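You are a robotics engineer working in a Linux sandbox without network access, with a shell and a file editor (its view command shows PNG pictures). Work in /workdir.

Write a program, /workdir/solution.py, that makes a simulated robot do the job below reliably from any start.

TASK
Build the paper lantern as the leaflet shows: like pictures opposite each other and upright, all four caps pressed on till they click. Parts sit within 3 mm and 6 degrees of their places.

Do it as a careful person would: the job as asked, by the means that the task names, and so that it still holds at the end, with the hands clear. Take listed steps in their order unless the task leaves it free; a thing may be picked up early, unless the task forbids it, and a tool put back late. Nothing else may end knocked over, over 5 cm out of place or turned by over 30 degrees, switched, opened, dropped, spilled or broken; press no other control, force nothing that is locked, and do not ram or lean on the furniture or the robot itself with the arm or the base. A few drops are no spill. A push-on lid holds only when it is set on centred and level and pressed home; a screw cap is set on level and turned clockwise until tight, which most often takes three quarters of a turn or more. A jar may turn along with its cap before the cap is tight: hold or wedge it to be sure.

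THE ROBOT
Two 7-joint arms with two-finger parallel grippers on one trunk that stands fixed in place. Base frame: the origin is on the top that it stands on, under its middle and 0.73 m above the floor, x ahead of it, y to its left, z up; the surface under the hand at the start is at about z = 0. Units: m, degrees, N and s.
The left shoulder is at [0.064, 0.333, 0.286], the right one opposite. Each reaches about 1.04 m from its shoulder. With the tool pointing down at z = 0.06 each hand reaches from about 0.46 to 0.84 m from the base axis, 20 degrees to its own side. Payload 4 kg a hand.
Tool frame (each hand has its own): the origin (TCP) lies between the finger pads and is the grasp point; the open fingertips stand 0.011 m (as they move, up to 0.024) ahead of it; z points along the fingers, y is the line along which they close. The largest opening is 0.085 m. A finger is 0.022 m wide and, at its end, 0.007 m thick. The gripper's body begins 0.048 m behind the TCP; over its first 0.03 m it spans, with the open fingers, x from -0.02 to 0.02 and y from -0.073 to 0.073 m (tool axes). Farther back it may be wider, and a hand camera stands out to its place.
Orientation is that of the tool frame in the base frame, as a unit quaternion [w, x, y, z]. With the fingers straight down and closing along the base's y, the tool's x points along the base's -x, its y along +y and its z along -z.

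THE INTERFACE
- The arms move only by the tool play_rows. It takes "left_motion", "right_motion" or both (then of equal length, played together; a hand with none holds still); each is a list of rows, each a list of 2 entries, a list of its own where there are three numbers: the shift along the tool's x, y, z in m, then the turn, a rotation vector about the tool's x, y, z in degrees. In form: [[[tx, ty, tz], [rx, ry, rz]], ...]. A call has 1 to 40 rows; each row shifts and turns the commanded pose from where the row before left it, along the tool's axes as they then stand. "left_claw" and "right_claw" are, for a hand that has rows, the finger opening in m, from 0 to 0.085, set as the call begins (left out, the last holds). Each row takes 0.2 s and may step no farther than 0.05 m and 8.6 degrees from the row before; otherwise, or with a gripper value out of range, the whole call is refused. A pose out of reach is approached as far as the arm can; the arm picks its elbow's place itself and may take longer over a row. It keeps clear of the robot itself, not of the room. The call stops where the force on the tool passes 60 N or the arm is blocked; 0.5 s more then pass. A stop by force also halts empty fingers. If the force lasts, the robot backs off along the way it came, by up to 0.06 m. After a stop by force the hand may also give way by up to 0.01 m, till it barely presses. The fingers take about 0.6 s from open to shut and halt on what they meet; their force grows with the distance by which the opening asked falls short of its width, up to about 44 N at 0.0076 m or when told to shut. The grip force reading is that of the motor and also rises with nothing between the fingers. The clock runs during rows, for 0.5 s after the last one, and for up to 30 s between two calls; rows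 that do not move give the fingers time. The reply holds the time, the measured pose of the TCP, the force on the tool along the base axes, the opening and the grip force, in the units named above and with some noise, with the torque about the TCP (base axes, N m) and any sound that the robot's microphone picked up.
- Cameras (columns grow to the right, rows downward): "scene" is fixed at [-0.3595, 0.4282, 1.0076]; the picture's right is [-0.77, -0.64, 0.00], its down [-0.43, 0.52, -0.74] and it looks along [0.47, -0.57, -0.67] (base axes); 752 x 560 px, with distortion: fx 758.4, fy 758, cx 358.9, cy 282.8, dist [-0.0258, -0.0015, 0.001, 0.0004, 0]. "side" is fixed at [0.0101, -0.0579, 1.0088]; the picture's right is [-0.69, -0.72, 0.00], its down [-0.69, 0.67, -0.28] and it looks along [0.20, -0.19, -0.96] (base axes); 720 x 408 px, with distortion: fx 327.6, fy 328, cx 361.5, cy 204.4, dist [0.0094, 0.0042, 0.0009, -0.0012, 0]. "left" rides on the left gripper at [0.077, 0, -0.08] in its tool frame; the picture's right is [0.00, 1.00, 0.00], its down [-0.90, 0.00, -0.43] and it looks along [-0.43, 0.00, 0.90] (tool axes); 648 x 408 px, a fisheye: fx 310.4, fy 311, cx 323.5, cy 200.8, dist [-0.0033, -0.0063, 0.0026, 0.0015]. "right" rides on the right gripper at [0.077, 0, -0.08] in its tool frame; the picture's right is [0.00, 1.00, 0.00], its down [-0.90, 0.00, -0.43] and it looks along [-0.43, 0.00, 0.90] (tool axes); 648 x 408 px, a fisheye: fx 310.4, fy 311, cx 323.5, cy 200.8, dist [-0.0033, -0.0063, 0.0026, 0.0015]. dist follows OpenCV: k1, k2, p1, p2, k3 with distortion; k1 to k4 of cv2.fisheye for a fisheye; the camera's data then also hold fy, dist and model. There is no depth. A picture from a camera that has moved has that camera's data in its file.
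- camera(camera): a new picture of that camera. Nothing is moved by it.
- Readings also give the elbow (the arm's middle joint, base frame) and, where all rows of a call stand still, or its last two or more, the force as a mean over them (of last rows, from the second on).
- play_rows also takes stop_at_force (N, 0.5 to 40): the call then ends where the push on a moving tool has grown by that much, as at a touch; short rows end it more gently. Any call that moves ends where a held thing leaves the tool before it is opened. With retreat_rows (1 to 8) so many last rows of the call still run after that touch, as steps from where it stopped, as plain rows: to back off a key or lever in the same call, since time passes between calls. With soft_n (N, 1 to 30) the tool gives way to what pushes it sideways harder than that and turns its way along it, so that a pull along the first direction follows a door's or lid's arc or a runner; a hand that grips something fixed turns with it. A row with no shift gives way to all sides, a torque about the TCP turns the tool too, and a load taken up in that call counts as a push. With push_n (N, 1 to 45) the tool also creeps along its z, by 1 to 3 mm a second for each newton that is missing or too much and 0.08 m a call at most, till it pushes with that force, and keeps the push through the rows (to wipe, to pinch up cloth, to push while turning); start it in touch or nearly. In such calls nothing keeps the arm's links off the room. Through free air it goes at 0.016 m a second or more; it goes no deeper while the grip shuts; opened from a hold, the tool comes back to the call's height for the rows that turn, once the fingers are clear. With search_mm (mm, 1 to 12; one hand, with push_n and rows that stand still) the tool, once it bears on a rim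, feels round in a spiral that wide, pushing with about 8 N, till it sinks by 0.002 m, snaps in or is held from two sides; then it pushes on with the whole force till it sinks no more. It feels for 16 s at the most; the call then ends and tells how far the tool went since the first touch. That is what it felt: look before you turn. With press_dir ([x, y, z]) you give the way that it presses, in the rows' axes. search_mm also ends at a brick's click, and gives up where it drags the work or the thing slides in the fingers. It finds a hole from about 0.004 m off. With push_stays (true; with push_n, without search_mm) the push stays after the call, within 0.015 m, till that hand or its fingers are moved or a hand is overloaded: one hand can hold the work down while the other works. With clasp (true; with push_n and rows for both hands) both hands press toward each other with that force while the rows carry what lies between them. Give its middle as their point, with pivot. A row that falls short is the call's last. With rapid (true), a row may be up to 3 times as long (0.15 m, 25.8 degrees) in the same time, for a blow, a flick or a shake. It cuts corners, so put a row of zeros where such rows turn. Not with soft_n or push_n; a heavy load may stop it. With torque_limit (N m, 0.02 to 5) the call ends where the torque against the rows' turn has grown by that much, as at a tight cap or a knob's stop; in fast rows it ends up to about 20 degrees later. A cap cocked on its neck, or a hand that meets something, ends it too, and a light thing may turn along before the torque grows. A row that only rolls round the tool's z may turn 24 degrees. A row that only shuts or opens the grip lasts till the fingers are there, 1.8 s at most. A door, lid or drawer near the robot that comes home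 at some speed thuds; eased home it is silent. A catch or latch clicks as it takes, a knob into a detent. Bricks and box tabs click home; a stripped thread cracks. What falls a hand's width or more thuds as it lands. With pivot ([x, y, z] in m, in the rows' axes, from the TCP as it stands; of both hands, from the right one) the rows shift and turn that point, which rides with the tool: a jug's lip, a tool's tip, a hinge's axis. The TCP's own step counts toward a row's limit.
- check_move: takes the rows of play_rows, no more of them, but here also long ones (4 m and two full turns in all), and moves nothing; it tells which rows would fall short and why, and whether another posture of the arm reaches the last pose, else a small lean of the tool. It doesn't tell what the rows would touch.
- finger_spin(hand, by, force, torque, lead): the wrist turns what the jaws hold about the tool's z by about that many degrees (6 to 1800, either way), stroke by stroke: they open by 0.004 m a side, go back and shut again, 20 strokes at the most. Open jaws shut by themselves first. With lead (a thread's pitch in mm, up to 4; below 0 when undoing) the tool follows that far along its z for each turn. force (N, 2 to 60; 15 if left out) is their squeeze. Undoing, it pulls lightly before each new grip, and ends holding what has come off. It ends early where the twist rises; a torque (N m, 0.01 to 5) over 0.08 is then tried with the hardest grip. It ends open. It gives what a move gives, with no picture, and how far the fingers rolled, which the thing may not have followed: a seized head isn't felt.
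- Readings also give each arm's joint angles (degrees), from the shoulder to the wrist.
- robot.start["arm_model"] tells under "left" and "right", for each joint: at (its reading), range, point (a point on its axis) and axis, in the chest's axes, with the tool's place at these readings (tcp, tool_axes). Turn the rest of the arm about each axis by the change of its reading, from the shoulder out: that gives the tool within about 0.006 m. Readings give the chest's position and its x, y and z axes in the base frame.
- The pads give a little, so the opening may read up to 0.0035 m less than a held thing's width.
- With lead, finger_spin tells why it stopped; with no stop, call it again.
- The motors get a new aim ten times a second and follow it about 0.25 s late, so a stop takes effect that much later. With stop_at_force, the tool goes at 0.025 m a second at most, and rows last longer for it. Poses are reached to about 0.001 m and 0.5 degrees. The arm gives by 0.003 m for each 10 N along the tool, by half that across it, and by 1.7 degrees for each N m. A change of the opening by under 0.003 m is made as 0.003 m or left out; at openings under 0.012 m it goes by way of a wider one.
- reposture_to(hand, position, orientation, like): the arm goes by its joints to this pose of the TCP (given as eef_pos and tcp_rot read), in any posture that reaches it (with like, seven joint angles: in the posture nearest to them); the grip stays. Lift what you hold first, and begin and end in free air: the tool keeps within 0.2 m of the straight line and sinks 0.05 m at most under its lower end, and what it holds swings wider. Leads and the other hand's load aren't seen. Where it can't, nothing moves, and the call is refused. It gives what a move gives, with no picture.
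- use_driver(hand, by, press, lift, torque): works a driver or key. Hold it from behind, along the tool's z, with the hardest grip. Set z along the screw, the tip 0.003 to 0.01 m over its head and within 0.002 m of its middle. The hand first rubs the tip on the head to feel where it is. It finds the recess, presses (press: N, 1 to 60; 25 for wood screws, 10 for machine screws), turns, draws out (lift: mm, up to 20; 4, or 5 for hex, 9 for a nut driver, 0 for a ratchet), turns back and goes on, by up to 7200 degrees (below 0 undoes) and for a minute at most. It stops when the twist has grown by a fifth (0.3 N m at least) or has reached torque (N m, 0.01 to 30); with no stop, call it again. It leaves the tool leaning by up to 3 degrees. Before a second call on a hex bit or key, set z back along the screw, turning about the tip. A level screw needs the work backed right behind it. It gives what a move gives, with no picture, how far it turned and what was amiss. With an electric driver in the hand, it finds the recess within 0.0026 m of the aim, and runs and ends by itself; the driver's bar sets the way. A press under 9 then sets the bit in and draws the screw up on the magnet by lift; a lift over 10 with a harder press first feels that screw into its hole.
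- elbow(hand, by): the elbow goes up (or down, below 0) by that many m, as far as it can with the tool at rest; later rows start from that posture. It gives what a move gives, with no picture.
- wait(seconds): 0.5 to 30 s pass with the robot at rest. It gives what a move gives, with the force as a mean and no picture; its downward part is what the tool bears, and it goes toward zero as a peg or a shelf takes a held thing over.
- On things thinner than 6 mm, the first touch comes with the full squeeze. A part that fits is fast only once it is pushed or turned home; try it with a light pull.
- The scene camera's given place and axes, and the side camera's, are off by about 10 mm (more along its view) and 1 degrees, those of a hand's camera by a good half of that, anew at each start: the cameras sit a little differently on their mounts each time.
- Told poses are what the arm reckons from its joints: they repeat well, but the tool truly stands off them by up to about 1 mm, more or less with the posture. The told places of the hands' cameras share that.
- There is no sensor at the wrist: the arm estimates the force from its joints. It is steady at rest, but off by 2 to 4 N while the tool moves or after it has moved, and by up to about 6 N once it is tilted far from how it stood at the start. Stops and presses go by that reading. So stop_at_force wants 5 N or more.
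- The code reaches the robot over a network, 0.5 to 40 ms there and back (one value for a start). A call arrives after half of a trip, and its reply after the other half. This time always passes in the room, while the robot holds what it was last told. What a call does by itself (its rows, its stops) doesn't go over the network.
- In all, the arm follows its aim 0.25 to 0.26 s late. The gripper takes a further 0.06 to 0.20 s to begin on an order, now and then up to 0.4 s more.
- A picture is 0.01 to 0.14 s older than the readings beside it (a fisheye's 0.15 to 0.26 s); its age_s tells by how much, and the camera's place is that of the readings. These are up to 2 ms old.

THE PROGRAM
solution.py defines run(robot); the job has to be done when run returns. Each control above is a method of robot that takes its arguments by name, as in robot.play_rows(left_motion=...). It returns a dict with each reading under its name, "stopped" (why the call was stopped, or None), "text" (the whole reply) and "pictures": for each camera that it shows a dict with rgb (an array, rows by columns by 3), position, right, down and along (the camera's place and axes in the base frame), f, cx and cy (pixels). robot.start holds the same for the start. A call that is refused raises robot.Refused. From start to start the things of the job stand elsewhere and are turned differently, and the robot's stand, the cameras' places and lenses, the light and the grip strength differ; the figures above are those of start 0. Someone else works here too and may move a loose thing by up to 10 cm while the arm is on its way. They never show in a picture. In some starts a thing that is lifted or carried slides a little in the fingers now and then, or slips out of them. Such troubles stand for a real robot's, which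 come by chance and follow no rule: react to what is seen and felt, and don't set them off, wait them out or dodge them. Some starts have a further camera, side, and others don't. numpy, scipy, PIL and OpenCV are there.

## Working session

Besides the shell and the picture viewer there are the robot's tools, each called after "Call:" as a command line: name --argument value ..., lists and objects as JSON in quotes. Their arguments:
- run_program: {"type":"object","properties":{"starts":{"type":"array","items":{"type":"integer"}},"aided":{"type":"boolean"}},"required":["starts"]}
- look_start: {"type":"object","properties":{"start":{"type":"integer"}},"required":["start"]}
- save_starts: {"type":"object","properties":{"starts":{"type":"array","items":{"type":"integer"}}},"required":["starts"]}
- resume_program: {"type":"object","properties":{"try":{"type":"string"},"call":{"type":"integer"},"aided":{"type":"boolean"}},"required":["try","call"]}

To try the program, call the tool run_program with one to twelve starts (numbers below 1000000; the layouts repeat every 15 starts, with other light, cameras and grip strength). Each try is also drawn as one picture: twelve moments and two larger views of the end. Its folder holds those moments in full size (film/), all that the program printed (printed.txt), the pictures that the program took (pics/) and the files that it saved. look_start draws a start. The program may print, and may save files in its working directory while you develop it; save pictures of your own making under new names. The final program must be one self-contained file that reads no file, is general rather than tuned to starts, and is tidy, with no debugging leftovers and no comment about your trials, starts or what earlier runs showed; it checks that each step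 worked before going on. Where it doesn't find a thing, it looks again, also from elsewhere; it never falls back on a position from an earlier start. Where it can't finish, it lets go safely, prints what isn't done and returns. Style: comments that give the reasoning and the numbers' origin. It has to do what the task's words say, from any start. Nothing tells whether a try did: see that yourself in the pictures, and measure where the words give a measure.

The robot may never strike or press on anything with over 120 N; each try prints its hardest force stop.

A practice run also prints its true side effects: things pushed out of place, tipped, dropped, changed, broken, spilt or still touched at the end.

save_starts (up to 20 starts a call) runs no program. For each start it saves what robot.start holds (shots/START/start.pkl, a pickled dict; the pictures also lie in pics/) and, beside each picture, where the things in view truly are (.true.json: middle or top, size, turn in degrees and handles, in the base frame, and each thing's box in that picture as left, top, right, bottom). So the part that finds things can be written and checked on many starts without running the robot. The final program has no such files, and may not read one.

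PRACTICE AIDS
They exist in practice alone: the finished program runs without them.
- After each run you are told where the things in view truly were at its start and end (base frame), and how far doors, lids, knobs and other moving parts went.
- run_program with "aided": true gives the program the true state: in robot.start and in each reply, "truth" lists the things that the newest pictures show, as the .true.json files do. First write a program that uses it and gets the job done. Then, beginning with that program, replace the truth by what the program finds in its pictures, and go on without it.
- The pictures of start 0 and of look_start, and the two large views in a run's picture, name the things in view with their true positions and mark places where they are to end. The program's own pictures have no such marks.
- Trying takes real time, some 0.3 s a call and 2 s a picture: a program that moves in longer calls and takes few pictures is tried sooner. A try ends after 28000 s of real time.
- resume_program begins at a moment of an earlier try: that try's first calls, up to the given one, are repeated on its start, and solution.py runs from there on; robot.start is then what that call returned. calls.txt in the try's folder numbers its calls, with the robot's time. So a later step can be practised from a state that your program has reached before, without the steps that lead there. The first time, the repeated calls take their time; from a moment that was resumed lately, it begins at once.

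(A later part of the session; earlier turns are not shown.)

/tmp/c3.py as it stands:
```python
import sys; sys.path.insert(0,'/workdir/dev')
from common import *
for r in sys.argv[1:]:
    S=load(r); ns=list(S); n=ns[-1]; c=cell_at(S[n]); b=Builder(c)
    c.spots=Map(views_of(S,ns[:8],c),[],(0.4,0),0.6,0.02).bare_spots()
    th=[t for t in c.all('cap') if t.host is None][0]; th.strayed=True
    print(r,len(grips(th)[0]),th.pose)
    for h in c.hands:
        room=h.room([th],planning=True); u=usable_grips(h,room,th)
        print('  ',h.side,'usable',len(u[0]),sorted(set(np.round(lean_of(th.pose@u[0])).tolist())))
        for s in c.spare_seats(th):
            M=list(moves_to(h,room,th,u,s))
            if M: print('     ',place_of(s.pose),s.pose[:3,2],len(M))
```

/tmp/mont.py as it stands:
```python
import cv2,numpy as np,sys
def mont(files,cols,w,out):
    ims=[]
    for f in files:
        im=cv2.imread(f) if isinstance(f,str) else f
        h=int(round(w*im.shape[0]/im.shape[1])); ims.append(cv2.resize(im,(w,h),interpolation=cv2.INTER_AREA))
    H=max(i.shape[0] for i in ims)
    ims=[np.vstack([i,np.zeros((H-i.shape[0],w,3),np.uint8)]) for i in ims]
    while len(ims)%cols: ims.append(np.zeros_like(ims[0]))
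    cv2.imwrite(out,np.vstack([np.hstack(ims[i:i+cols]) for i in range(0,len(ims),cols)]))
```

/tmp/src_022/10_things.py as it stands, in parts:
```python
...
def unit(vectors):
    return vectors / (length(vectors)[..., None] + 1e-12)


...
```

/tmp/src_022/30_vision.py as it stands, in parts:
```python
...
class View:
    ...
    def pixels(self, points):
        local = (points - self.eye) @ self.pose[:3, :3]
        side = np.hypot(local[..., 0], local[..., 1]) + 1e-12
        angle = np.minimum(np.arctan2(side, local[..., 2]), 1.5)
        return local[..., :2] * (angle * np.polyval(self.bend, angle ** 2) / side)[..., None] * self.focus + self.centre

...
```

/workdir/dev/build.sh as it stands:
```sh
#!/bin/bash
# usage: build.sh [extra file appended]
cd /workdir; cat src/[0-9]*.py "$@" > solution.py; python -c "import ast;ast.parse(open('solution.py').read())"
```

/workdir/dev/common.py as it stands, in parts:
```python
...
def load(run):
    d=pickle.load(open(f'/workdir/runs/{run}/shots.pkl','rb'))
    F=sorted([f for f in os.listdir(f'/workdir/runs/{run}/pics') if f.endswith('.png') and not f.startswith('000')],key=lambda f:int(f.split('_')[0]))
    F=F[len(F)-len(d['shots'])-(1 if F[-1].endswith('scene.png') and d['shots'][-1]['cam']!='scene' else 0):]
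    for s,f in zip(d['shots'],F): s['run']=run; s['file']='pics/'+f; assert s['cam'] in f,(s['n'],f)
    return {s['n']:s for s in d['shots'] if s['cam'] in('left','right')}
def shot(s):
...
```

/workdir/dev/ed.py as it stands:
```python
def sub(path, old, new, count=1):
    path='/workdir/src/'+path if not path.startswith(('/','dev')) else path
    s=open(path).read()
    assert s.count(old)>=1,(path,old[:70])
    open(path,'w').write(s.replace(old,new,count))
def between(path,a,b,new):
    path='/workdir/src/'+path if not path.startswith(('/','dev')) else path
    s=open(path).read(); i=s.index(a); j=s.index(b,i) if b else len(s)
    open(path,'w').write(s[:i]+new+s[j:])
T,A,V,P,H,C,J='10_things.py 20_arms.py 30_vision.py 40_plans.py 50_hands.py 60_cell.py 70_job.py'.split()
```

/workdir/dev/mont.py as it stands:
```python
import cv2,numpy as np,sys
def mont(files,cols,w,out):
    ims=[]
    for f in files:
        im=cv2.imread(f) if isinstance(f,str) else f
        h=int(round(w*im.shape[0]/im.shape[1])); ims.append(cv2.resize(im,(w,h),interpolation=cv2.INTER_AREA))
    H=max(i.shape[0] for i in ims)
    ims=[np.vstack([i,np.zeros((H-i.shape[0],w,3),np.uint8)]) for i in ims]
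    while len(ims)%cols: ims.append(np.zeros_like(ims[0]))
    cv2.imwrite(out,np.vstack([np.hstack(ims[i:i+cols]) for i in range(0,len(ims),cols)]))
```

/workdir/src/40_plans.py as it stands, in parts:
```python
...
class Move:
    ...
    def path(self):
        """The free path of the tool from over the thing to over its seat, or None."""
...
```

Call:
run_program --starts '[60,61,62,63,64,65,66,67]' --aided true

```text
start 60: the program ran to its end; ended at 2574 s after 1781 calls; force stops 0; side effects: none; picture: runs/026_start60/film.png
truly, at the start (base frame, m): lantern base middle [0.272, -0.188, 0.013], turned -66.0 degrees; battery candle middle [0.03, -0.193, 0.036], turned 2.0 degrees; grooved post middle [0.343, -0.397, 0.095], turned -106.0 degrees; grooved post middle [0.329, -0.445, 0.095], turned -16.0 degrees; grooved post middle [0.315, -0.493, 0.095], turned -106.0 degrees; grooved post middle [0.301, -0.541, 0.095], turned 164.0 degrees; toadstool panel middle [0.201, 0.03, 0.071], turned -92.0 degrees; fir panel middle [0.246, 0.029, 0.071], turned -92.0 degrees; toadstool panel middle [0.336, 0.026, 0.071], turned -92.0 degrees; fir panel middle [0.291, 0.027, 0.071], turned -92.0 degrees; crown frame middle [0.062, -0.575, 0.006], turned -9.0 degrees; post cap middle [0.059, -0.069, 0.011], turned -114.0 degrees; post cap middle [0.028, -0.255, 0.011], turned 112.0 degrees; post cap middle [0.17, -0.352, 0.011], turned 143.0 degrees; post cap middle [0.141, -0.434, 0.011], turned -18.0 degrees; post rack middle [0.322, -0.469, 0.012], turned -106.0 degrees
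truly, at the end (base frame, m): lantern base middle [0.272, -0.188, 0.013], turned -66.0 degrees; battery candle middle [0.272, -0.188, 0.052], turned 27.0 degrees; grooved post middle [0.243, -0.265, 0.097], turned 24.0 degrees; grooved post middle [0.195, -0.159, 0.097], turned -67.0 degrees; grooved post middle [0.349, -0.217, 0.097], turned 115.0 degrees; grooved post middle [0.301, -0.111, 0.097], turned -157.0 degrees; toadstool panel middle [0.296, -0.242, 0.091], turned -156.0 degrees; fir panel middle [0.218, -0.212, 0.091], turned -66.0 degrees; toadstool panel middle [0.248, -0.136, 0.091], turned -156.0 degrees; fir panel middle [0.324, -0.164, 0.091], turned -66.0 degrees; crown frame middle [0.272, -0.188, 0.163], turned 24.0 degrees; post cap middle [0.284, -0.224, 0.037], turned -83.0 degrees; post cap middle [0.301, -0.111, 0.18], turned 175.0 degrees; post cap middle [0.195, -0.159, 0.18], turned 136.0 degrees; post cap middle [0.243, -0.265, 0.18], turned 6.0 degrees

start 61: the program ran to its end; ended at 645 s after 458 calls; force stops 0; side effects: none; picture: runs/026_start61/film.png
truly, at the start (base frame, m): lantern base middle [0.276, -0.162, 0.013], turned -162.0 degrees; battery candle middle [0.104, -0.151, 0.036], turned -104.0 degrees; grooved post middle [0.331, -0.324, 0.095], turned -106.0 degrees; grooved post middle [0.317, -0.372, 0.095], turned -16.0 degrees; grooved post middle [0.303, -0.42, 0.095], turned -106.0 degrees; grooved post middle [0.289, -0.468, 0.095], turned 164.0 degrees; toadstool panel middle [0.206, 0.139, 0.071], turned -90.0 degrees; fir panel middle [0.251, 0.139, 0.071], turned -90.0 degrees; toadstool panel middle [0.341, 0.139, 0.071], turned -90.0 degrees; fir panel middle [0.296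, 0.139, 0.071], turned -90.0 degrees; crown frame middle [0.094, -0.49, 0.006], turned 14.0 degrees; post cap middle [0.126, -0.009, 0.011], turned -177.0 degrees; post cap middle [0.099, 0.167, 0.011], turned 59.0 degrees; post cap middle [0.09, 0.031, 0.011], turned -101.0 degrees; post cap middle [0.049, -0.189, 0.011], turned -118.0 degrees; paper lantern leaflet middle [0.515, -0.074, 0.133], turned -86.0 degrees
truly, at the end (base frame, m): lantern base middle [0.276, -0.162, 0.013], turned -162.0 degrees; battery candle middle [0.276, -0.162, 0.052], turned -84.0 degrees; grooved post middle [0.203, -0.124, 0.097], turned -72.0 degrees; grooved post middle [0.238, -0.236, 0.097], turned 17.0 degrees; grooved post middle [0.35, -0.2, 0.097], turned 108.0 degrees; grooved post middle [0.314, -0.089, 0.097], turned -162.0 degrees; toadstool panel middle [0.272, -0.015, 0.015], turned -164.0 degrees; fir panel middle [0.252, 0.139, 0.071], turned -90.0 degrees; toadstool panel middle [0.295, -0.218, 0.091], turned -162.0 degrees; fir panel middle [0.297, 0.139, 0.071], turned -90.0 degrees; crown frame middle [0.094, -0.49, 0.006], turned 14.0 degrees; post cap middle [0.126, -0.009, 0.011], turned -177.0 degrees; post cap middle [0.099, 0.167, 0.011], turned 59.0 degrees; post cap middle [0.09, 0.031, 0.011], turned -101.0 degrees; post cap middle [0.049, -0.189, 0.011], turned -118.0 degrees

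start 62: the program ran to its end; ended at 2149 s after 1492 calls; force stops 0; side effects: none; picture: runs/026_start62/film.png
truly, at the start (base frame, m): lantern base middle [0.348, 0.228, 0.013], turned 96.0 degrees; battery candle middle [0.283, 0.047, 0.036], turned 121.0 degrees; grooved post middle [0.385, 0.414, 0.095], turned 47.0 degrees; grooved post middle [0.419, 0.451, 0.095], turned 137.0 degrees; grooved post middle [0.453, 0.488, 0.095], turned 47.0 degrees; grooved post middle [0.487, 0.524, 0.095], turned -43.0 degrees; toadstool panel middle [0.211, 0.09, 0.071], turned 53.0 degrees; fir panel middle [0.175, 0.117, 0.071], turned 53.0 degrees; toadstool panel middle [0.104, 0.172, 0.071], turned 53.0 degrees; fir panel middle [0.14, 0.145, 0.071], turned 53.0 degrees; crown frame middle [0.712, 0.42, 0.006], turned -63.0 degrees; post cap middle [0.566, 0.173, 0.011], turned 19.0 degrees; post cap middle [0.456, 0.119, 0.011], turned 53.0 degrees; post cap middle [0.443, 0.371, 0.011], turned -121.0 degrees; post cap middle [0.632, 0.243, 0.011], turned -62.0 degrees; paper lantern leaflet middle [0.262, 0.535, 0.133], turned 37.0 degrees
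truly, at the end (base frame, m): lantern base middle [0.348, 0.228, 0.013], turned 96.0 degrees; battery candle middle [0.349, 0.228, 0.052], turned 130.0 degrees; grooved post middle [0.412, 0.176, 0.097], turned 96.0 degrees; grooved post middle [0.297, 0.164, 0.097], turned 6.0 degrees; grooved post middle [0.284, 0.279, 0.097], turned -85.0 degrees; grooved post middle [0.4, 0.291, 0.097], turned -174.0 degrees; toadstool panel middle [0.342, 0.285, 0.091], turned 6.0 degrees; fir panel middle [0.405, 0.234, 0.091], turned 96.0 degrees; toadstool panel middle [0.355, 0.17, 0.091], turned 6.0 degrees; fir panel middle [0.291, 0.221, 0.091], turned 96.0 degrees; crown frame middle [0.348, 0.227, 0.163], turned -84.0 degrees; post cap middle [0.412, 0.176, 0.18], turned 21.0 degrees; post cap middle [0.297, 0.164, 0.18], turned -141.0 degrees; post cap middle [0.284, 0.279, 0.18], turned -152.0 degrees; post cap middle [0.4, 0.291, 0.182], turned -57.0 degrees; paper lantern leaflet middle [0.262, 0.535, 0.133], turned 37.0 degrees

start 63: the program ran to its end; ended at 1435 s after 1071 calls; force stops 0; side effects: none; picture: runs/026_start63/film.png
truly, at the start (base frame, m): lantern base middle [0.468, 0.015, 0.013], turned 157.0 degrees; battery candle middle [0.621, -0.166, 0.036], turned -122.0 degrees; grooved post middle [0.37, 0.16, 0.095], turned 90.0 degrees; grooved post middle [0.37, 0.21, 0.095], turned -180.0 degrees; grooved post middle [0.37, 0.26, 0.095], turned 90.0 degrees; grooved post middle [0.37, 0.31, 0.095], turned 0.0 degrees; toadstool panel middle [0.506, -0.322, 0.071], turned 57.0 degrees; fir panel middle [0.468, -0.297, 0.071], turned 57.0 degrees; toadstool panel middle [0.393, -0.249, 0.071], turned 57.0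 degrees; fir panel middle [0.43, -0.273, 0.071], turned 57.0 degrees; crown frame middle [0.51, 0.35, 0.006], turned 96.0 degrees; post cap middle [0.639, 0.172, 0.011], turned 50.0 degrees; post cap middle [0.618, -0.009, 0.011], turned 107.0 degrees; post cap middle [0.409, -0.129, 0.011], turned -164.0 degrees; post cap middle [0.636, 0.055, 0.011], turned 165.0 degrees; panel rack middle [0.451, -0.286, 0.014], turned 57.0 degrees
truly, at the end (base frame, m): lantern base middle [0.468, 0.015, 0.013], turned 157.0 degrees; battery candle middle [0.468, 0.015, 0.052], turned -86.0 degrees; grooved post middle [0.392, -0.015, 0.097], turned -23.0 degrees; grooved post middle [0.437, 0.092, 0.097], turned -113.0 degrees; grooved post middle [0.544, 0.046, 0.097], turned 158.0 degrees; grooved post middle [0.498, -0.061, 0.097], turned 67.0 degrees; toadstool panel middle [0.522, -0.008, 0.091], turned 66.0 degrees; fir panel middle [0.445, -0.038, 0.091], turned 157.0 degrees; toadstool panel middle [0.415, 0.039, 0.091], turned 67.0 degrees; fir panel middle [0.49, 0.069, 0.091], turned 157.0 degrees; crown frame middle [0.468, 0.015, 0.163], turned 67.0 degrees; post cap middle [0.437, 0.092, 0.18], turned 24.0 degrees; post cap middle [0.498, -0.061, 0.18], turned 124.0 degrees; post cap middle [0.392, -0.015, 0.18], turned -162.0 degrees; post cap middle [0.544, 0.046, 0.182], turned 165.0 degrees

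start 64: the program ran to its end; ended at 1603 s after 1061 calls; force stops 0; side effects: none; picture: runs/026_start64/film.png
truly, at the start (base frame, m): lantern base middle [0.105, -0.169, 0.013], turned -96.0 degrees; battery candle middle [-0.049, -0.154, 0.036], turned 4.0 degrees; grooved post middle [0.178, -0.407, 0.095], turned -61.0 degrees; grooved post middle [0.202, -0.451, 0.095], turned 29.0 degrees; grooved post middle [0.226, -0.495, 0.095], turned -61.0 degrees; grooved post middle [0.25, -0.538, 0.095], turned -151.0 degrees; toadstool panel middle [0.098, 0.025, 0.071], turned -92.0 degrees; fir panel middle [0.143, 0.023, 0.071], turned -92.0 degrees; toadstool panel middle [0.233, 0.02, 0.071], turned -92.0 degrees; fir panel middle [0.188, 0.022, 0.071], turned -92.0 degrees; crown frame middle [0.032, -0.529, 0.006], turned 106.0 degrees; post cap middle [-0.027, -0.314, 0.011], turned -84.0 degrees; post cap middle [0.26, -0.26, 0.011], turned 152.0 degrees; post cap middle [0.247, -0.12, 0.011], turned 151.0 degrees; post cap middle [-0.108, -0.333, 0.011], turned -5.0 degrees; paper lantern leaflet middle [0.407, -0.204, 0.133], turned -90.0 degrees
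truly, at the end (base frame, m): lantern base middle [0.105, -0.169, 0.013], turned -96.0 degrees; battery candle middle [0.104, -0.169, 0.052], turned 26.0 degrees; grooved post middle [0.041, -0.22, 0.097], turned -6.0 degrees; grooved post middle [0.169, -0.117, 0.097], turned 174.0 degrees; grooved post middle [0.157, -0.233, 0.097], turned 83.0 degrees; grooved post middle [0.054, -0.105, 0.097], turned -96.0 degrees; toadstool panel middle [0.048, -0.163, 0.091], turned -96.0 degrees; fir panel middle [0.099, -0.226, 0.091], turned -6.0 degrees; toadstool panel middle [0.163, -0.175, 0.091], turned -97.0 degrees; fir panel middle [0.112, -0.112, 0.091], turned 174.0 degrees; crown frame middle [0.105, -0.168, 0.163], turned -96.0 degrees; post cap middle [0.041, -0.22, 0.18], turned -93.0 degrees; post cap middle [0.26, -0.26, 0.011], turned 152.0 degrees; post cap middle [0.18, -0.136, 0.18], turned 140.0 degrees; post cap middle [0.054, -0.105, 0.18], turned -72.0 degrees

start 65: the program ran to its end; ended at 1216 s after 908 calls; force stops 0; side effects: none; picture: runs/026_start65/film.png
truly, at the start (base frame, m): lantern base middle [0.403, 0.237, 0.013], turned -160.0 degrees; battery candle middle [0.371, -0.004, 0.036], turned -135.0 degrees; grooved post middle [0.453, 0.424, 0.095], turned 49.0 degrees; grooved post middle [0.487, 0.462, 0.095], turned 139.0 degrees; grooved post middle [0.52, 0.499, 0.095], turned 49.0 degrees; grooved post middle [0.553, 0.537, 0.095], turned -41.0 degrees; toadstool panel middle [0.242, 0.024, 0.071], turned 64.0 degrees; fir panel middle [0.201, 0.044, 0.071], turned 64.0 degrees; toadstool panel middle [0.12, 0.083, 0.071], turned 64.0 degrees; fir panel middle [0.16, 0.063, 0.071],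 turned 64.0 degrees; crown frame middle [0.689, 0.441, 0.006], turned -24.0 degrees; post cap middle [0.221, 0.211, 0.011], turned -88.0 degrees; post cap middle [0.452, 0.093, 0.011], turned 66.0 degrees; post cap middle [0.507, 0.322, 0.011], turned -109.0 degrees; post cap middle [0.468, 0.043, 0.011], turned -26.0 degrees; paper lantern leaflet middle [0.259, 0.551, 0.133], turned 36.0 degrees
truly, at the end (base frame, m): lantern base middle [0.403, 0.237, 0.013], turned -160.0 degrees; battery candle middle [0.404, 0.236, 0.052], turned -115.0 degrees; grooved post middle [0.477, 0.201, 0.097], turned 110.0 degrees; grooved post middle [0.329, 0.272, 0.097], turned -71.0 degrees; grooved post middle [0.368, 0.163, 0.097], turned 20.0 degrees; grooved post middle [0.439, 0.311, 0.097], turned -161.0 degrees; toadstool panel middle [0.385, 0.291, 0.091], turned -160.0 degrees; fir panel middle [0.458, 0.255, 0.091], turned 109.0 degrees; toadstool panel middle [0.423, 0.182, 0.091], turned -161.0 degrees; fir panel middle [0.348, 0.217, 0.091], turned 110.0 degrees; crown frame middle [0.403, 0.236, 0.163], turned -71.0 degrees; post cap middle [0.221, 0.211, 0.011], turned -88.0 degrees; post cap middle [0.452, 0.093, 0.011], turned 66.0 degrees; post cap middle [0.45, 0.299, 0.18], turned -114.0 degrees; post cap middle [0.468, 0.043, 0.011], turned -26.0 degrees; paper lantern leaflet middle [0.259, 0.551, 0.133], turned 36.0 degrees

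start 66: the program ran to its end; ended at 1247 s after 866 calls; force stops 0; side effects: andon cap3 on the floor; picture: runs/026_start66/film.png
truly, at the start (base frame, m): lantern base middle [0.384, -0.021, 0.013], turned 14.0 degrees; battery candle middle [0.523, 0.038, 0.036], turned -4.0 degrees; grooved post middle [0.327, 0.203, 0.095], turned 71.0 degrees; grooved post middle [0.343, 0.25, 0.095], turned 161.0 degrees; grooved post middle [0.36, 0.297, 0.095], turned 71.0 degrees; grooved post middle [0.376, 0.344, 0.095], turned -19.0 degrees; toadstool panel middle [0.599, -0.292, 0.071], turned 85.0 degrees; fir panel middle [0.554, -0.288, 0.071], turned 85.0 degrees; toadstool panel middle [0.464, -0.28, 0.071], turned 85.0 degrees; fir panel middle [0.509, -0.284, 0.071], turned 85.0 degrees; crown frame middle [0.525, 0.17, 0.006], turned -89.0 degrees; post cap middle [0.657, 0.088, 0.011], turned 124.0 degrees; post cap middle [0.56, -0.032, 0.011], turned 48.0 degrees; post cap middle [0.66, 0.025, 0.011], turned 83.0 degrees; post cap middle [0.593, -0.158, 0.011], turned 120.0 degrees; panel rack middle [0.533, -0.287, 0.014], turned 85.0 degrees
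truly, at the end (base frame, m): lantern base middle [0.384, -0.021, 0.013], turned 14.0 degrees; battery candle middle [0.383, -0.021, 0.052], turned 9.0 degrees; grooved post middle [0.454, -0.064, 0.097], turned 103.0 degrees; grooved post middle [0.427, 0.049, 0.097], turned -166.0 degrees; grooved post middle [0.341, -0.091, 0.097], turned 14.0 degrees; grooved post middle [0.314, 0.021, 0.097], turned -78.0 degrees; toadstool panel middle [0.397, -0.077, 0.091], turned -166.0 degrees; fir panel middle [0.327, -0.035, 0.091], turned 104.0 degrees; toadstool panel middle [0.371, 0.035, 0.091], turned -166.0 degrees; fir panel middle [0.44, -0.008, 0.091], turned 104.0 degrees; crown frame middle [0.384, -0.022, 0.163], turned -76.0 degrees; post cap middle [0.657, 0.088, 0.011], turned 124.0 degrees; post cap middle [0.56, -0.032, 0.011], turned 48.0 degrees; post cap middle [0.66, 0.025, 0.011], turned 83.0 degrees; post cap middle [1.013, 0.344, -0.719], turned 167.0 degrees

start 67: the program ran to its end; ended at 1489 s after 1039 calls; force stops 0; side effects: none; picture: runs/026_start67/film.png
truly, at the start (base frame, m): lantern base middle [0.194, 0.023, 0.013], turned -86.0 degrees; battery candle middle [0.1, 0.238, 0.036], turned 103.0 degrees; grooved post middle [0.273, -0.106, 0.095], turned -104.0 degrees; grooved post middle [0.262, -0.154, 0.095], turned -14.0 degrees; grooved post middle [0.25, -0.203, 0.095], turned -104.0 degrees; grooved post middle [0.238, -0.251, 0.095], turned 166.0 degrees; toadstool panel middle [0.211, 0.319, 0.071], turned -98.0 degrees; fir panel middle [0.256, 0.313, 0.071], turned -98.0 degrees; toadstool panel middle [0.345, 0.3, 0.071], turned -98.0 degrees; fir panel middle [0.3, 0.306, 0.071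], turned -98.0 degrees; crown frame middle [0.062, -0.174, 0.006], turned -9.0 degrees; post cap middle [0.313, -0.04, 0.011], turned -19.0 degrees; post cap middle [0.302, 0.195, 0.011], turned -24.0 degrees; post cap middle [0.251, 0.175, 0.011], turned -55.0 degrees; post cap middle [0.356, -0.234, 0.011], turned 75.0 degrees; paper lantern leaflet middle [0.501, -0.015, 0.133], turned -89.0 degrees
truly, at the end (base frame, m): lantern base middle [0.194, 0.023, 0.013], turned -86.0 degrees; battery candle middle [0.195, 0.023, 0.052], turned 106.0 degrees; grooved post middle [0.132, 0.077, 0.097], turned -86.0 degrees; grooved post middle [0.255, -0.031, 0.097], turned 95.0 degrees; grooved post middle [0.14, -0.039, 0.097], turned 5.0 degrees; grooved post middle [0.248, 0.085, 0.097], turned -176.0 degrees; toadstool panel middle [0.189, 0.081, 0.091], turned -176.0 degrees; fir panel middle [0.136, 0.019, 0.091], turned -86.0 degrees; toadstool panel middle [0.198, -0.034, 0.091], turned -176.0 degrees; fir panel middle [0.251, 0.027, 0.091], turned -86.0 degrees; crown frame middle [0.194, 0.022, 0.163], turned 4.0 degrees; post cap middle [0.248, 0.085, 0.18], turned -17.0 degrees; post cap middle [0.174, 0.119, 0.011], turned -25.0 degrees; post cap middle [0.14, -0.039, 0.18], turned -31.0 degrees; post cap middle [0.255, -0.031, 0.18], turned 71.0 degrees
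```

```bash
cd /workdir; python dev/judge.py 026 150 | grep -v "CHECK\|left the tool\|heard\|slipped out\|REFUSED"
```

```text
== 026_start60 BAD 1 [('post cap', [0.284, -0.224, 0.037], -83.0, 88.0)] ['real time 1905 s, cpu 456 s']
    NOTE dropping cap at [ 0.165 -0.133  0.263] call 702
    NOTE lies [([0.351, -0.054, 0.011], 117)]
    Going on after this: the cap is not where it was
    Going on after this: the cap does not go into the base
    Going on after this: the fingers did not get hold of the cap
    Going on after this: the cap does not go into the base
    Going on after this: the cap is not where it was put
    Going on after this: no free path for the left hand
    Going on after this: the cap is not where it was
    NOTE dropping cap at [ 0.24  -0.138  0.241] call 1577
    NOTE lies [([0.284, -0.224, 0.037], 88)]
    Cannot finish: a cap is nowhere to be seen
    Not done: put in 1 cap
== 026_start61 BAD 8 [('toadstool panel', [0.272, -0.015, 0.015], -164.0, 78.0), ('fir panel', [0.252, 0.139, 0.071], -90.0, 0.0)] ['real time 512 s, cpu 70 s']
    Cannot finish: neither arm can bring the panel to its place
    Not done: put in 1 toadstool panel, put in 2 fir panel, put in 1 crown, put in 4 cap
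== 026_start62 OK ['real time 1682 s, cpu 454 s']
    NOTE dropping cap at [0.431 0.155 0.233] call 718
    NOTE lies [([0.365, 0.078, 0.011], 88)]
    NOTE dropping cap at [0.285 0.279 0.23 ] call 894
    NOTE lies [([0.285, 0.279, 0.182], 0)]
    NOTE dropping cap at [0.412 0.176 0.229] call 1041
    NOTE lies [([0.412, 0.176, 0.182], 0)]
    NOTE dropping cap at [0.399 0.292 0.228] call 1278
    NOTE lies [([0.4, 0.291, 0.182], 0)]
    Cannot finish: a cap is nowhere to be seen
    Not done: put in 1 cap
== 026_start63 OK ['real time 1122 s, cpu 173 s']
    NOTE dropping cap at [0.645 0.17  0.112] call 615
    NOTE lies [([0.644, 0.171, 0.011], 0)]
    NOTE dropping cap at [0.63  0.06  0.108] call 730
    NOTE lies [([0.629, 0.064, 0.011], 0)]
    NOTE dropping cap at [ 0.624 -0.006  0.173] call 846
    NOTE lies [([0.624, -0.005, 0.011], 0)]
    NOTE dropping cap at [ 0.421 -0.142  0.111] call 957
    NOTE lies [([0.424, -0.147, 0.011], 0)]
    The lantern is built.
== 026_start64 BAD 2 [('post cap', [0.26, -0.26, 0.011], 152.0, 0.0), ('post cap', [0.18, -0.136, 0.18], 140.0, 0.0)] ['real time 1344 s, cpu 318 s']
    NOTE dropping cap at [-0.043 -0.307  0.084] call 651
    NOTE lies [([-0.034, -0.312, 0.011], 0)]
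    NOTE dropping cap at [-0.117 -0.306  0.074] call 775
    NOTE lies [([-0.114, -0.313, 0.011], 0)]
    NOTE dropping cap at [ 0.184 -0.141  0.238] call 909
    NOTE lies [([0.18, -0.136, 0.18], 0)]
    Cannot finish: a cap is nowhere to be seen
    Not done: put in 2 cap
== 026_start65 BAD 4 [('post cap', [0.221, 0.211, 0.011], -88.0, 0.0), ('post cap', [0.452, 0.093, 0.011], 66.0, 0.0)] ['real time 1033 s, cpu 207 s']
    Going on after this: the post is not where it was put
    NOTE dropping crown at [0.693 0.318 0.148] call 665
    NOTE lies [([0.641, 0.347, 0.006], 0)]
    NOTE dropping cap at [0.461 0.302 0.237] call 750
    NOTE lies [([0.45, 0.299, 0.18], 0)]
    Cannot finish: a cap is nowhere to be seen
    Not done: put in 4 cap
== 026_start66 BAD 4 [('post cap', [0.657, 0.088, 0.011], 124.0, 0.0), ('post cap', [0.56, -0.032, 0.011], 48.0, 0.0)] ['real time 1148 s, cpu 264 s']
    NOTE dropping crown at [0.59 0.17 0.2 ] call 630
    NOTE lies [([0.538, 0.161, 0.006], 0)]
    NOTE dropping cap at [ 0.6   -0.155  0.142] call 725
    NOTE lies [([1.013, 0.344, -0.719], 90)]
    Cannot finish: a cap is nowhere to be seen
    Not done: put in 4 cap
== 026_start67 BAD 1 [('post cap', [0.174, 0.119, 0.011], -25.0, 0.0)] ['real time 1205 s, cpu 243 s']
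    NOTE dropping cap at [ 0.337 -0.052  0.267] call 639
    NOTE lies [([0.323, -0.033, 0.011], 0)]
    NOTE dropping cap at [0.24  0.202 0.132] call 770
    NOTE lies [([0.238, 0.206, 0.011], 0)]
    NOTE dropping cap at [0.198 0.14  0.234] call 874
    NOTE lies [([0.174, 0.119, 0.011], 0)]
    NOTE dropping cap at [ 0.335 -0.184  0.239] call 926
    NOTE lies [([0.31, -0.134, 0.011], 0)]
    Cannot finish: neither arm can bring the cap to its place
    Not done: put in 1 cap
```

```bash
cd /workdir && dev/build.sh; for s in 62 64 65; do echo == $s; tac runs/026_start$s/printed.txt | sed '/NOTE dropping/q' | tac | grep "^    \[" | awk '{k=$1" "$2" "$3; if(!(k in m)||$4>m[k]){m[k]=$4; l[k]=$0}; if(!(k in o)){o[k]=++n; ord[n]=k}} END{for(i=1;i<=n;i++)print l[ord[i]]}' | cut -c1-130; done; python - <<'E'
import sys; sys.path.insert(0,'/workdir/dev')
from common import *
import subprocess
for r,n in (('026_start62',1278),('026_start64',909),('026_start65',750)):
    S=load(r); print(r,[m for m in S if m>n])
E
```

```text
== 62
    [1293] review post rack(1) 0.90 by [-0.2 -0.   0. ] 0.1 
    [1293] review base(14) 0.74 by [-0.3 -0.2  0. ] 0.0 err [ 0.1 -0.7  0.1] -0.3 t0 
    [1293] find cap(1) 0.83 by [  0.4   0.5 170.4] 0.6 err [ 0.4  0.3 -0.6] -0.2 t0 
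    [1305] confirm cap(1) 0.76 by [  0.1  -0.5 171.1] 0.3 err [ 0.5 -0.3  0.1] 0.1 t0 
    [1317] confirm cap(1) 0.76 by [ -0.4   0.8 169.3] 0.4 err [-0.1  1.  -1.7] -0.0 t0 
    [1329] confirm cap(1) 0.32 by [  5.9   2.9 164.6] 0.2 err [-10.9  29.1  -4.4] -0.1 t0 
    [1364] find cap(1) 0.86 by [  -4.4  -13.8 -170.2] 44.8 err [ -37.9    8.8 -171. ] 0.4 t0 
    [1377] confirm cap(1) 0.70 by [ -0.8  -0.7 172.2] 0.4 err [-0.4 -0.4  1.2] 0.0 t0 
    [1411] find cap(1) 0.85 by [-1.1 -0.1 -0. ] 90.0 err [ -43.6    9.  -171. ] 0.0 t0 
    [1424] confirm cap(1) 0.75 by [ -0.5  -1.  171.4] 0.4 err [-0.1 -0.7  0.4] 0.0 t0 
    [1467] find cap(1) 0.87 by [  5.4  -5.2 153.6] 3.0 err [-37.9   3.2 -17.4] 0.3 t0 
    [1480] confirm cap(1) 0.75 by [ -0.4  -0.7 171.6] 0.2 err [-0.1 -0.4  0.6] -0.1 t0 
== 64
    [927] review panel rack(1) 0.76 by [ 1.6 -0.1  0. ] 0.2 
    [927] review base(13) 0.70 by [-0.1 -1.6  0. ] 0.5 err [-0.4  0.3  0.1] -0.6 t0 
    [927] find cap(1) 0.54 by [ -2.9  -0.  161.4] 0.1 err [-14.   18.3  -7.6] -0.0 t0 
    [939] confirm cap(1) 0.55 by [  2.8   0.9 170.4] 0.3 err [-36.  -73.5   1.4] -0.3 t0 
    [974] find cap(1) 0.58 by [  -5.9   -2.7 -171.8] 45.2 err [-83.1 105.3  -0. ] 0.0 t0 
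    [1009] find cap(1) 0.65 by [-10.1 -76.7  -0. ] 180.0 err [-92.8  31.5   0. ] 0.1 t0 
    [1053] find cap(1) 0.69 by [ -8.3 -80.6   0. ] 120.2 err [-93.9  26.    0. ] 0.0 t0 
== 65
    [765] review post rack(1) 0.69 by [0.8 0.3 0. ] 0.0 
    [765] review base(11) 0.76 by [0.1 0.1 0. ] 0.0 err [ 0.6 -0.4  0.1] -0.6 t0 
    [765] review cap(1) 0.79 by [0.4 0.3 0. ] 0.0 err [ 0.8  0.2 -0. ] -0.0 t0 
    [765] find cap(1) 0.56 by [ -3.   -0.5 169. ] 0.8 err [ 3.5  2.3 -0. ] -0.5 t0 
    [777] confirm cap(1) 0.88 by [  0.   -1.  168.8] 0.3 err [ 1.4 -0.8 -0.2] 0.1 t0 
    [789] confirm cap(1) 0.22 by [ -2.1  -0.9 155.8] 0.3 err [ -8.5 -90.1 -13.2] 0.1 t0 
    [823] find cap(1) 0.51 by [  -1.1  -22.3 -164.2] 90.3 err [ -67.1    2.4 -169. ] 0.2 t0 
    [858] find cap(1) 0.78 by [  -0.5   20.7 -207.8] 7.9 err [ -69.1    1.8 -169. ] -0.0 t0 
    [902] find cap(1) 0.87 by [-39.3 -13.8   0. ] 0.0 err [ -67.2    1.9 -169. ] 0.0 t0 Traceback (most recent call last):
  File "<stdin>", line 5, in <module>
  File "/workdir/dev/common.py", line 76, in load
    for s,f in zip(d['shots'],F): s['run']=run; s['file']='pics/'+f; assert s['cam'] in f,(s['n'],f)
                                                                            ^^^^^^^^^^^^^
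AssertionError: (9, '034_right.png')
```

```bash
cd /workdir && python - <<'E'
import sys; sys.path.insert(0,'dev')
from ed import *
between('dev/common.py',"    F=F[len(F)-len(d['shots'])","    for s,f in zip","    d['shots']=[s for s in d['shots'] if s['cam']!='scene']; F=[f for f in F if 'scene' not in f and 'side' not in f]; F=F[len(F)-len(d['shots']):]\n")
E
cat > /tmp/z.py <<'E'
import sys; sys.path.insert(0,'/workdir/dev')
from common import *
rows=[]
for a in sys.argv[1:]:
    r,lo,hi,p=a.split(':'); p=np.array(eval(p)); S=load(r); ims=[]
    for n in [m for m in S if int(lo)<m<=int(hi)][:6]:
        v,T=shot(S[n]); uv=v.pixels(p); im=cv2.resize(v.rgb[:,:,::-1],None,fx=2,fy=2,interpolation=cv2.INTER_CUBIC); im=np.pad(im,((400,400),(400,400),(0,0))); u,w=np.int32(np.clip(uv*2,-250,(1500,1000)))+400
        im=im[w-110:w+110,u-110:u+110].copy(); cv2.putText(im,'%d %.0f'%(n,np.degrees(np.arccos(unit(v.eye-p)[2]))),(2,14),0,.5,(0,255,255),1); ims.append(im)
    while len(ims)<6: ims.append(ims[0]*0)
    rows.append(np.hstack(ims))
cv2.imwrite('/tmp/v.png',np.vstack(rows))
E
python /tmp/z.py 026_start62:1278:1305:0.4,0.291,0.182 026_start64:909:939:0.18,-0.136,0.18 026_start65:750:777:0.45,0.299,0.18 026_start60:1577:1630:0.284,-0.224,0.037
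```

```text
(no output)
```

View /tmp/v.png

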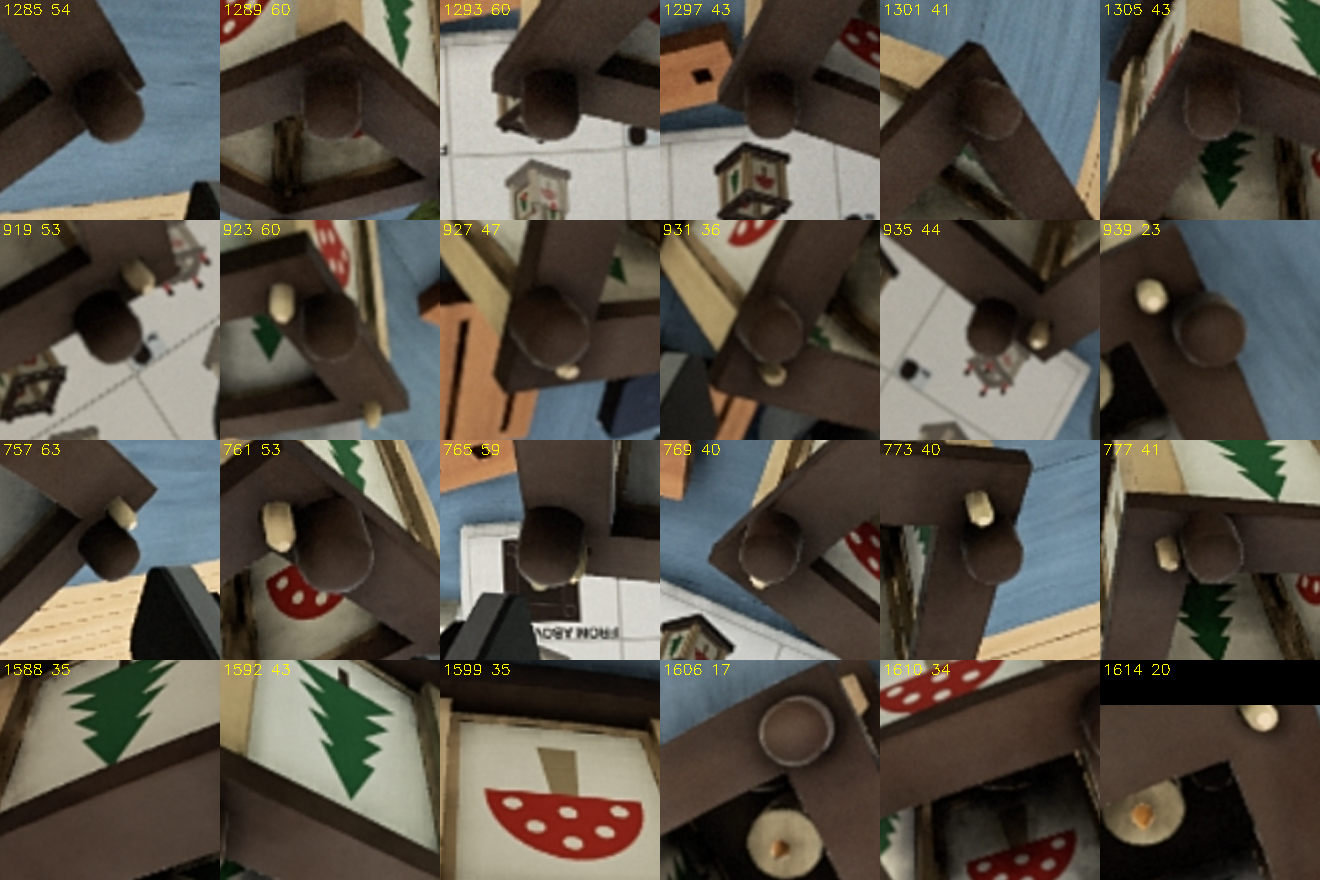

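```bash
cd /workdir && sed -i "s/th=\[t for t in c.all('cap') if t.host is None\]\[0\]/th=[t for t in c.all('cap') if t.host is None][-1]/" /tmp/c3.py; OPENBLAS_NUM_THREADS=1 python /tmp/c3.py 026_start67 | head -12; awk '/NOTE dropping/{n++} n==1' runs/026_start60/printed.txt | awk '/^    \[/{k=$1" "$2" "$3; if(k!=p){if(b)print b; b=$0; m=$4; p=k} else if($4>m){m=$4;b=$0}; next} {if(b)print b; b=""; p=""; print}' | grep -v "review\|base(" | cut -c1-170 | head -70
```

```text
026_start67 276 [[ 1.    -0.003 -0.     0.176]
 [ 0.003  1.     0.     0.119]
 [-0.     0.     1.     0.   ]
 [ 0.     0.     0.     1.   ]]
   left usable 0 []
   right usable 0 []
NOTE dropping cap at [ 0.165 -0.133  0.263] call 702
  [703] t=978.5 play_rows  ['heard: thud'] [0.237, -0.1368, 0.256] F [-1.3, 1.5, -0.9] 0.03 0.1
NOTE lies [([0.351, -0.054, 0.011], 117)]
Going on after this: the cap slipped out of the right hand
    [724] find cap(1) 0.82 by [ 119.6   89.2 -227. ] 62.5 err [6.  0.4 0. ] 0.1 t117 
    [743] confirm cap(1) 0.65 by [0.8 0.2 1.2] 0.6 err [0.4 0.1 1.3] -0.3 t117 
MOVE [743] t=1062 right cap [ 0.351 -0.054  0.   ] to base cost 1 lean 0/0 cpu 2.9
    [747] fetch cap(1) 0.50 by [-0.2  0.4  0. ] 0.0 err [-0.5  0.3  0. ] 0.1 t117 
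Going on after this: the cap is not where it was
MOVE [761] t=1091 left cap [ 0.351 -0.054  0.   ] to base cost 0 lean 0/0 cpu 1.5
    [769] fetch cap(1) 0.40 by [0.3 0.2 0. ] 0.0 err [0.3 0.1 0. ] 0.1 t117 
    [784] look_at_held cap(1) 0.27 by [ 0.   0.1 -0.2] 0.0 err [2.1 0.5 0.5] -0.1 t114 
    [788] look_at_held cap(1) 0.48 by [ 0.   0.1 -0.2] 0.0 err [2.2 0.2 0.4] -0.1 t111 
  [797] t=1132.9 play_rows stopped in row 5 (left hand): the force on the tool changed  [] [0.3019, -0.1119, 0.2063] F [0.2, -2.5, 0.9] 0.0219 25.1
  [807] t=1141.1 play_rows stopped in row 4 (left hand): the force on the tool changed  [] [0.3082, -0.1128, 0.2052] F [-0.3, -1.7, -0.9] 0.0219 24.0
    [810] look_at_held cap(1) 0.22 by [-0. -0. -0.] 0.1 err [ 1.5  1.4 -2.5] 0.3 t88 
  [819] t=1150.5 play_rows stopped in row 4 (left hand): the force on the tool changed  [] [0.3016, -0.1112, 0.2064] F [0.1, -2.5, -2.5] 0.0219 24.8
    [822] look_at_held cap(1) 0.20 by [-0. -0. -0.] 0.0 err [ 0.5  1.2 -1.9] 0.3 t88 
  [829] t=1158.5 play_rows stopped in row 4 (left hand): the force on the tool changed  [] [0.3019, -0.1096, 0.2063] F [0.4, -2.4, -1.4] 0.0219 24.6
    [832] look_at_held cap(1) 0.19 by [-0. -0. -0.] 0.0 err [ 1.1  1.3 -2.2] 0.2 t89 
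  [838] t=1165.8 play_rows stopped in row 4 (left hand): the force on the tool changed  [] [0.3013, -0.1131, 0.2062] F [-0.6, -1.0, -1.1] 0.0216 25.0
    [841] look_at_held cap(1) 0.21 by [-0. -0. -0.] 0.0 err [ 1.2  1.6 -2.1] 0.1 t89 
  [850] t=1175.3 play_rows stopped in row 5 (left hand): the force on the tool changed  [] [0.302, -0.1115, 0.2063] F [-1.3, -2.7, 0.1] 0.0216 24.8
    [853] look_at_held cap(1) 0.21 by [-0. -0. -0.] 0.0 err [ 0.8  1.  -2.3] 0.1 t89 
  [862] t=1185.1 play_rows stopped in row 4 (left hand): the force on the tool changed  [] [0.3002, -0.1123, 0.2065] F [1.8, -2.6, -1.2] 0.0216 25.3
    [865] look_at_held cap(1) 0.21 by [-0.  -0.  -0.1] 0.0 err [ 1.2  1.1 -2.4] 0.1 t89 
  [874] t=1194.6 play_rows stopped in row 5 (left hand): the force on the tool changed  [] [0.3018, -0.1082, 0.2056] F [0.7, -2.3, -1.5] 0.0216 25.3
    [877] look_at_held cap(1) 0.19 by [-0. -0.  0.] 0.0 err [ 0.4  1.8 -1.9] 0.1 t89 
  [886] t=1204.0 play_rows stopped in row 5 (left hand): the force on the tool changed  [] [0.301, -0.1143, 0.2061] F [-1.6, -1.0, -0.7] 0.0216 25.1
Going on after this: the cap does not go into the base
MOVE [907] t=1240 left cap [0.15  0.665 0.422] to [0.399 0.2   0.009] cost 8 lean 0/0 cpu 1.6
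    [915] look_at_held cap(1) 0.11 by [-0.  0.  0.] 0.0 err [ 1.  -0.7 -2.1] 0.2 t89 
  [924] t=1266.0 play_rows stopped in row 6 (left hand): the force on the tool changed  [] [0.3995, 0.2003, 0.0258] F [-0.2, -1.4, -0.8] 0.0216 24.9
    [928] check_part cap(1) 0.50 by [-0.9  0.3  0. ] 0.0 err [-0.4 -1.   0. ] -0.0 t90 
MOVE [928] t=1269 right cap [0.399 0.2   0.   ] to base cost 1 lean 0/0 cpu 1.7
    [936] fetch cap(1) 0.59 by [ 0.3  0.6 -0. ] 0.0 err [-0.1 -0.4  0. ] -0.0 t90 
Going on after this: the fingers did not get hold of the cap
MOVE [966] t=1333 right cap [0.398 0.202 0.   ] to base cost 1 lean 0/0 cpu 1.3
    [974] fetch cap(1) 0.80 by [-1.5 -5.   0. ] 0.1 err [-2.4 -4.5  0. ] 0.1 t88 
    [989] look_at_held cap(1) 0.62 by [-0.1 -0.3  0.4] 0.1 err [-2.5 -4.6 -0.4] 0.0 t87 
    [993] look_at_held cap(1) 0.38 by [-0.1 -0.2  0.3] 0.1 err [-3.3 -3.9 -0.1] -0.4 t87 
  [1002] t=1377.1 play_rows stopped in row 5 (right hand): the force on the tool changed [] [0.3011, -0.1105, 0.2066] F [-0.1, 1.5, -0.9] 0.0213 24.9
  [1012] t=1385.4 play_rows stopped in row 5 (right hand): the force on the tool changed [] [0.3065, -0.115, 0.2037] F [-0.4, 0.5, -0.1] 0.0213 25.4
    [1015] look_at_held cap(1) 0.25 by [-0. -0. -0.] 0.0 err [-3.6 -4.4 -0.9] 0.4 t92 
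  [1024] t=1395.0 play_rows stopped in row 4 (right hand): the force on the tool changed [] [0.2999, -0.1108, 0.2053] F [0.5, 0.8, -0.7] 0.0213 24.6
    [1027] look_at_held cap(1) 0.34 by [-0.3 -0.4  0. ] 0.8 err [-3.4 -5.1 -1.2] 0.4 t93 
  [1033] t=1402.1 play_rows stopped in row 4 (right hand): the force on the tool changed [] [0.3012, -0.11, 0.2049] F [0.3, -0.9, -1.2] 0.0213 24.5
    [1036] look_at_held cap(1) 0.37 by [ 0.  0. -0.] 0.0 err [-3.5 -5.2 -0.7] 0.3 t94 
  [1045] t=1411.4 play_rows stopped in row 5 (right hand): the force on the tool changed [] [0.2993, -0.1126, 0.2054] F [-0.1, -0.3, -1.0] 0.0213 25.3
    [1048] look_at_held cap(1) 0.39 by [-0.1 -0.2  0. ] 0.4 err [-3.  -5.3 -0.5] -0.3 t94 
  [1057] t=1420.9 play_rows stopped in row 5 (right hand): the force on the tool changed [] [0.3016, -0.1119, 0.2049] F [-0.1, 0.6, -0.6] 0.0213 24.6
    [1060] look_at_held cap(1) 0.38 by [-0.1 -0.1  0. ] 0.1 err [-3.8 -5.1 -0.9] -0.5 t95 
  [1069] t=1430.3 play_rows stopped in row 4 (right hand): the force on the tool changed [] [0.2994, -0.1109, 0.2046] F [-0.1, 1.0, 0.3] 0.0213 25.5
    [1072] look_at_held cap(1) 0.33 by [ 0.  0. -0.] 0.1 err [-3.4 -4.9 -1.7] 0.4 t95 
  [1081] t=1439.6 play_rows stopped in row 4 (right hand): the force on the tool changed [] [0.3029, -0.1095, 0.204] F [-1.3, 0.4, 0.4] 0.0213 24.7
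    [1084] look_at_held cap(1) 0.47 by [-0.2 -0.3  0. ] 0.7 err [-4.2 -5.6 -1.8] 0.4 t97 
  [1093] t=1449.2 play_rows stopped in row 5 (right hand): the force on the tool changed [] [0.2989, -0.1129, 0.2048] F [-0.8, -0.2, 0.1] 0.0213 25.3
Going on after this: the cap does not go into the base
MOVE [1114] t=1486 right cap [ 0.149 -0.662  0.424] to [ 0.399 -0.1    0.009] cost 8 lean 0/2 cpu 13.9
    [1123] look_at_held cap(1) 0.69 by [-0.   0.1 -0.1] 0.0 err [ 0.1 -6.5 -2. ] 0.2 t96 
  [1132] t=1531.1 play_rows stopped in row 5 (right hand): the force on the tool changed [] [0.3995, -0.0989, 0.0366] F [-0.4, -0.5, -0.7] 0.0213 24.6
    [1136] check_part cap(1) 0.00 by [0. 0. 0.] 0.0 err [ -3.5 -52.3   0. ] -0.0 t87 
Going on after this: the cap is not where it was put
    [1151] find cap(1) 0.69 by [ -0.9  -0.  172.6] 0.8 err [ 143.  -184.1  172.6] 0.1 t87 
    [1163] confirm cap(1) 0.00 by [   0.1    0.  -172.6] 0.8 err [ 143.  -184.1    0. ] 0.0 t87 
    [1175] confirm cap(1) 0.01 by [  3.4  -1.7 164. ] 0.6 err [ 154.4 -221.7  164. ] -0.1 t87 
    [1190] confirm cap(1) 0.01 by [ -6.6   2.9 150.5] 0.1 err [ 152.  -251.9  150.5] -0.1 t87 
    [1228] find cap(1) 0.74 by [-0.1  0.3 -0.9] 1.2 err [-0.5  0.4 -0.9] -0.2 t87 
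    [1243] confirm cap(1) 0.81 by [-0.6 -0.5  6.5] 90.9 err [-0.8  0.3  0. ] -0.2 t87 
MOVE [1243] t=1706 left cap [ 0.402 -0.037  0.011] to [0.399 0.009 0.02 ] cost 0 lean 0/0 cpu 49.1
```

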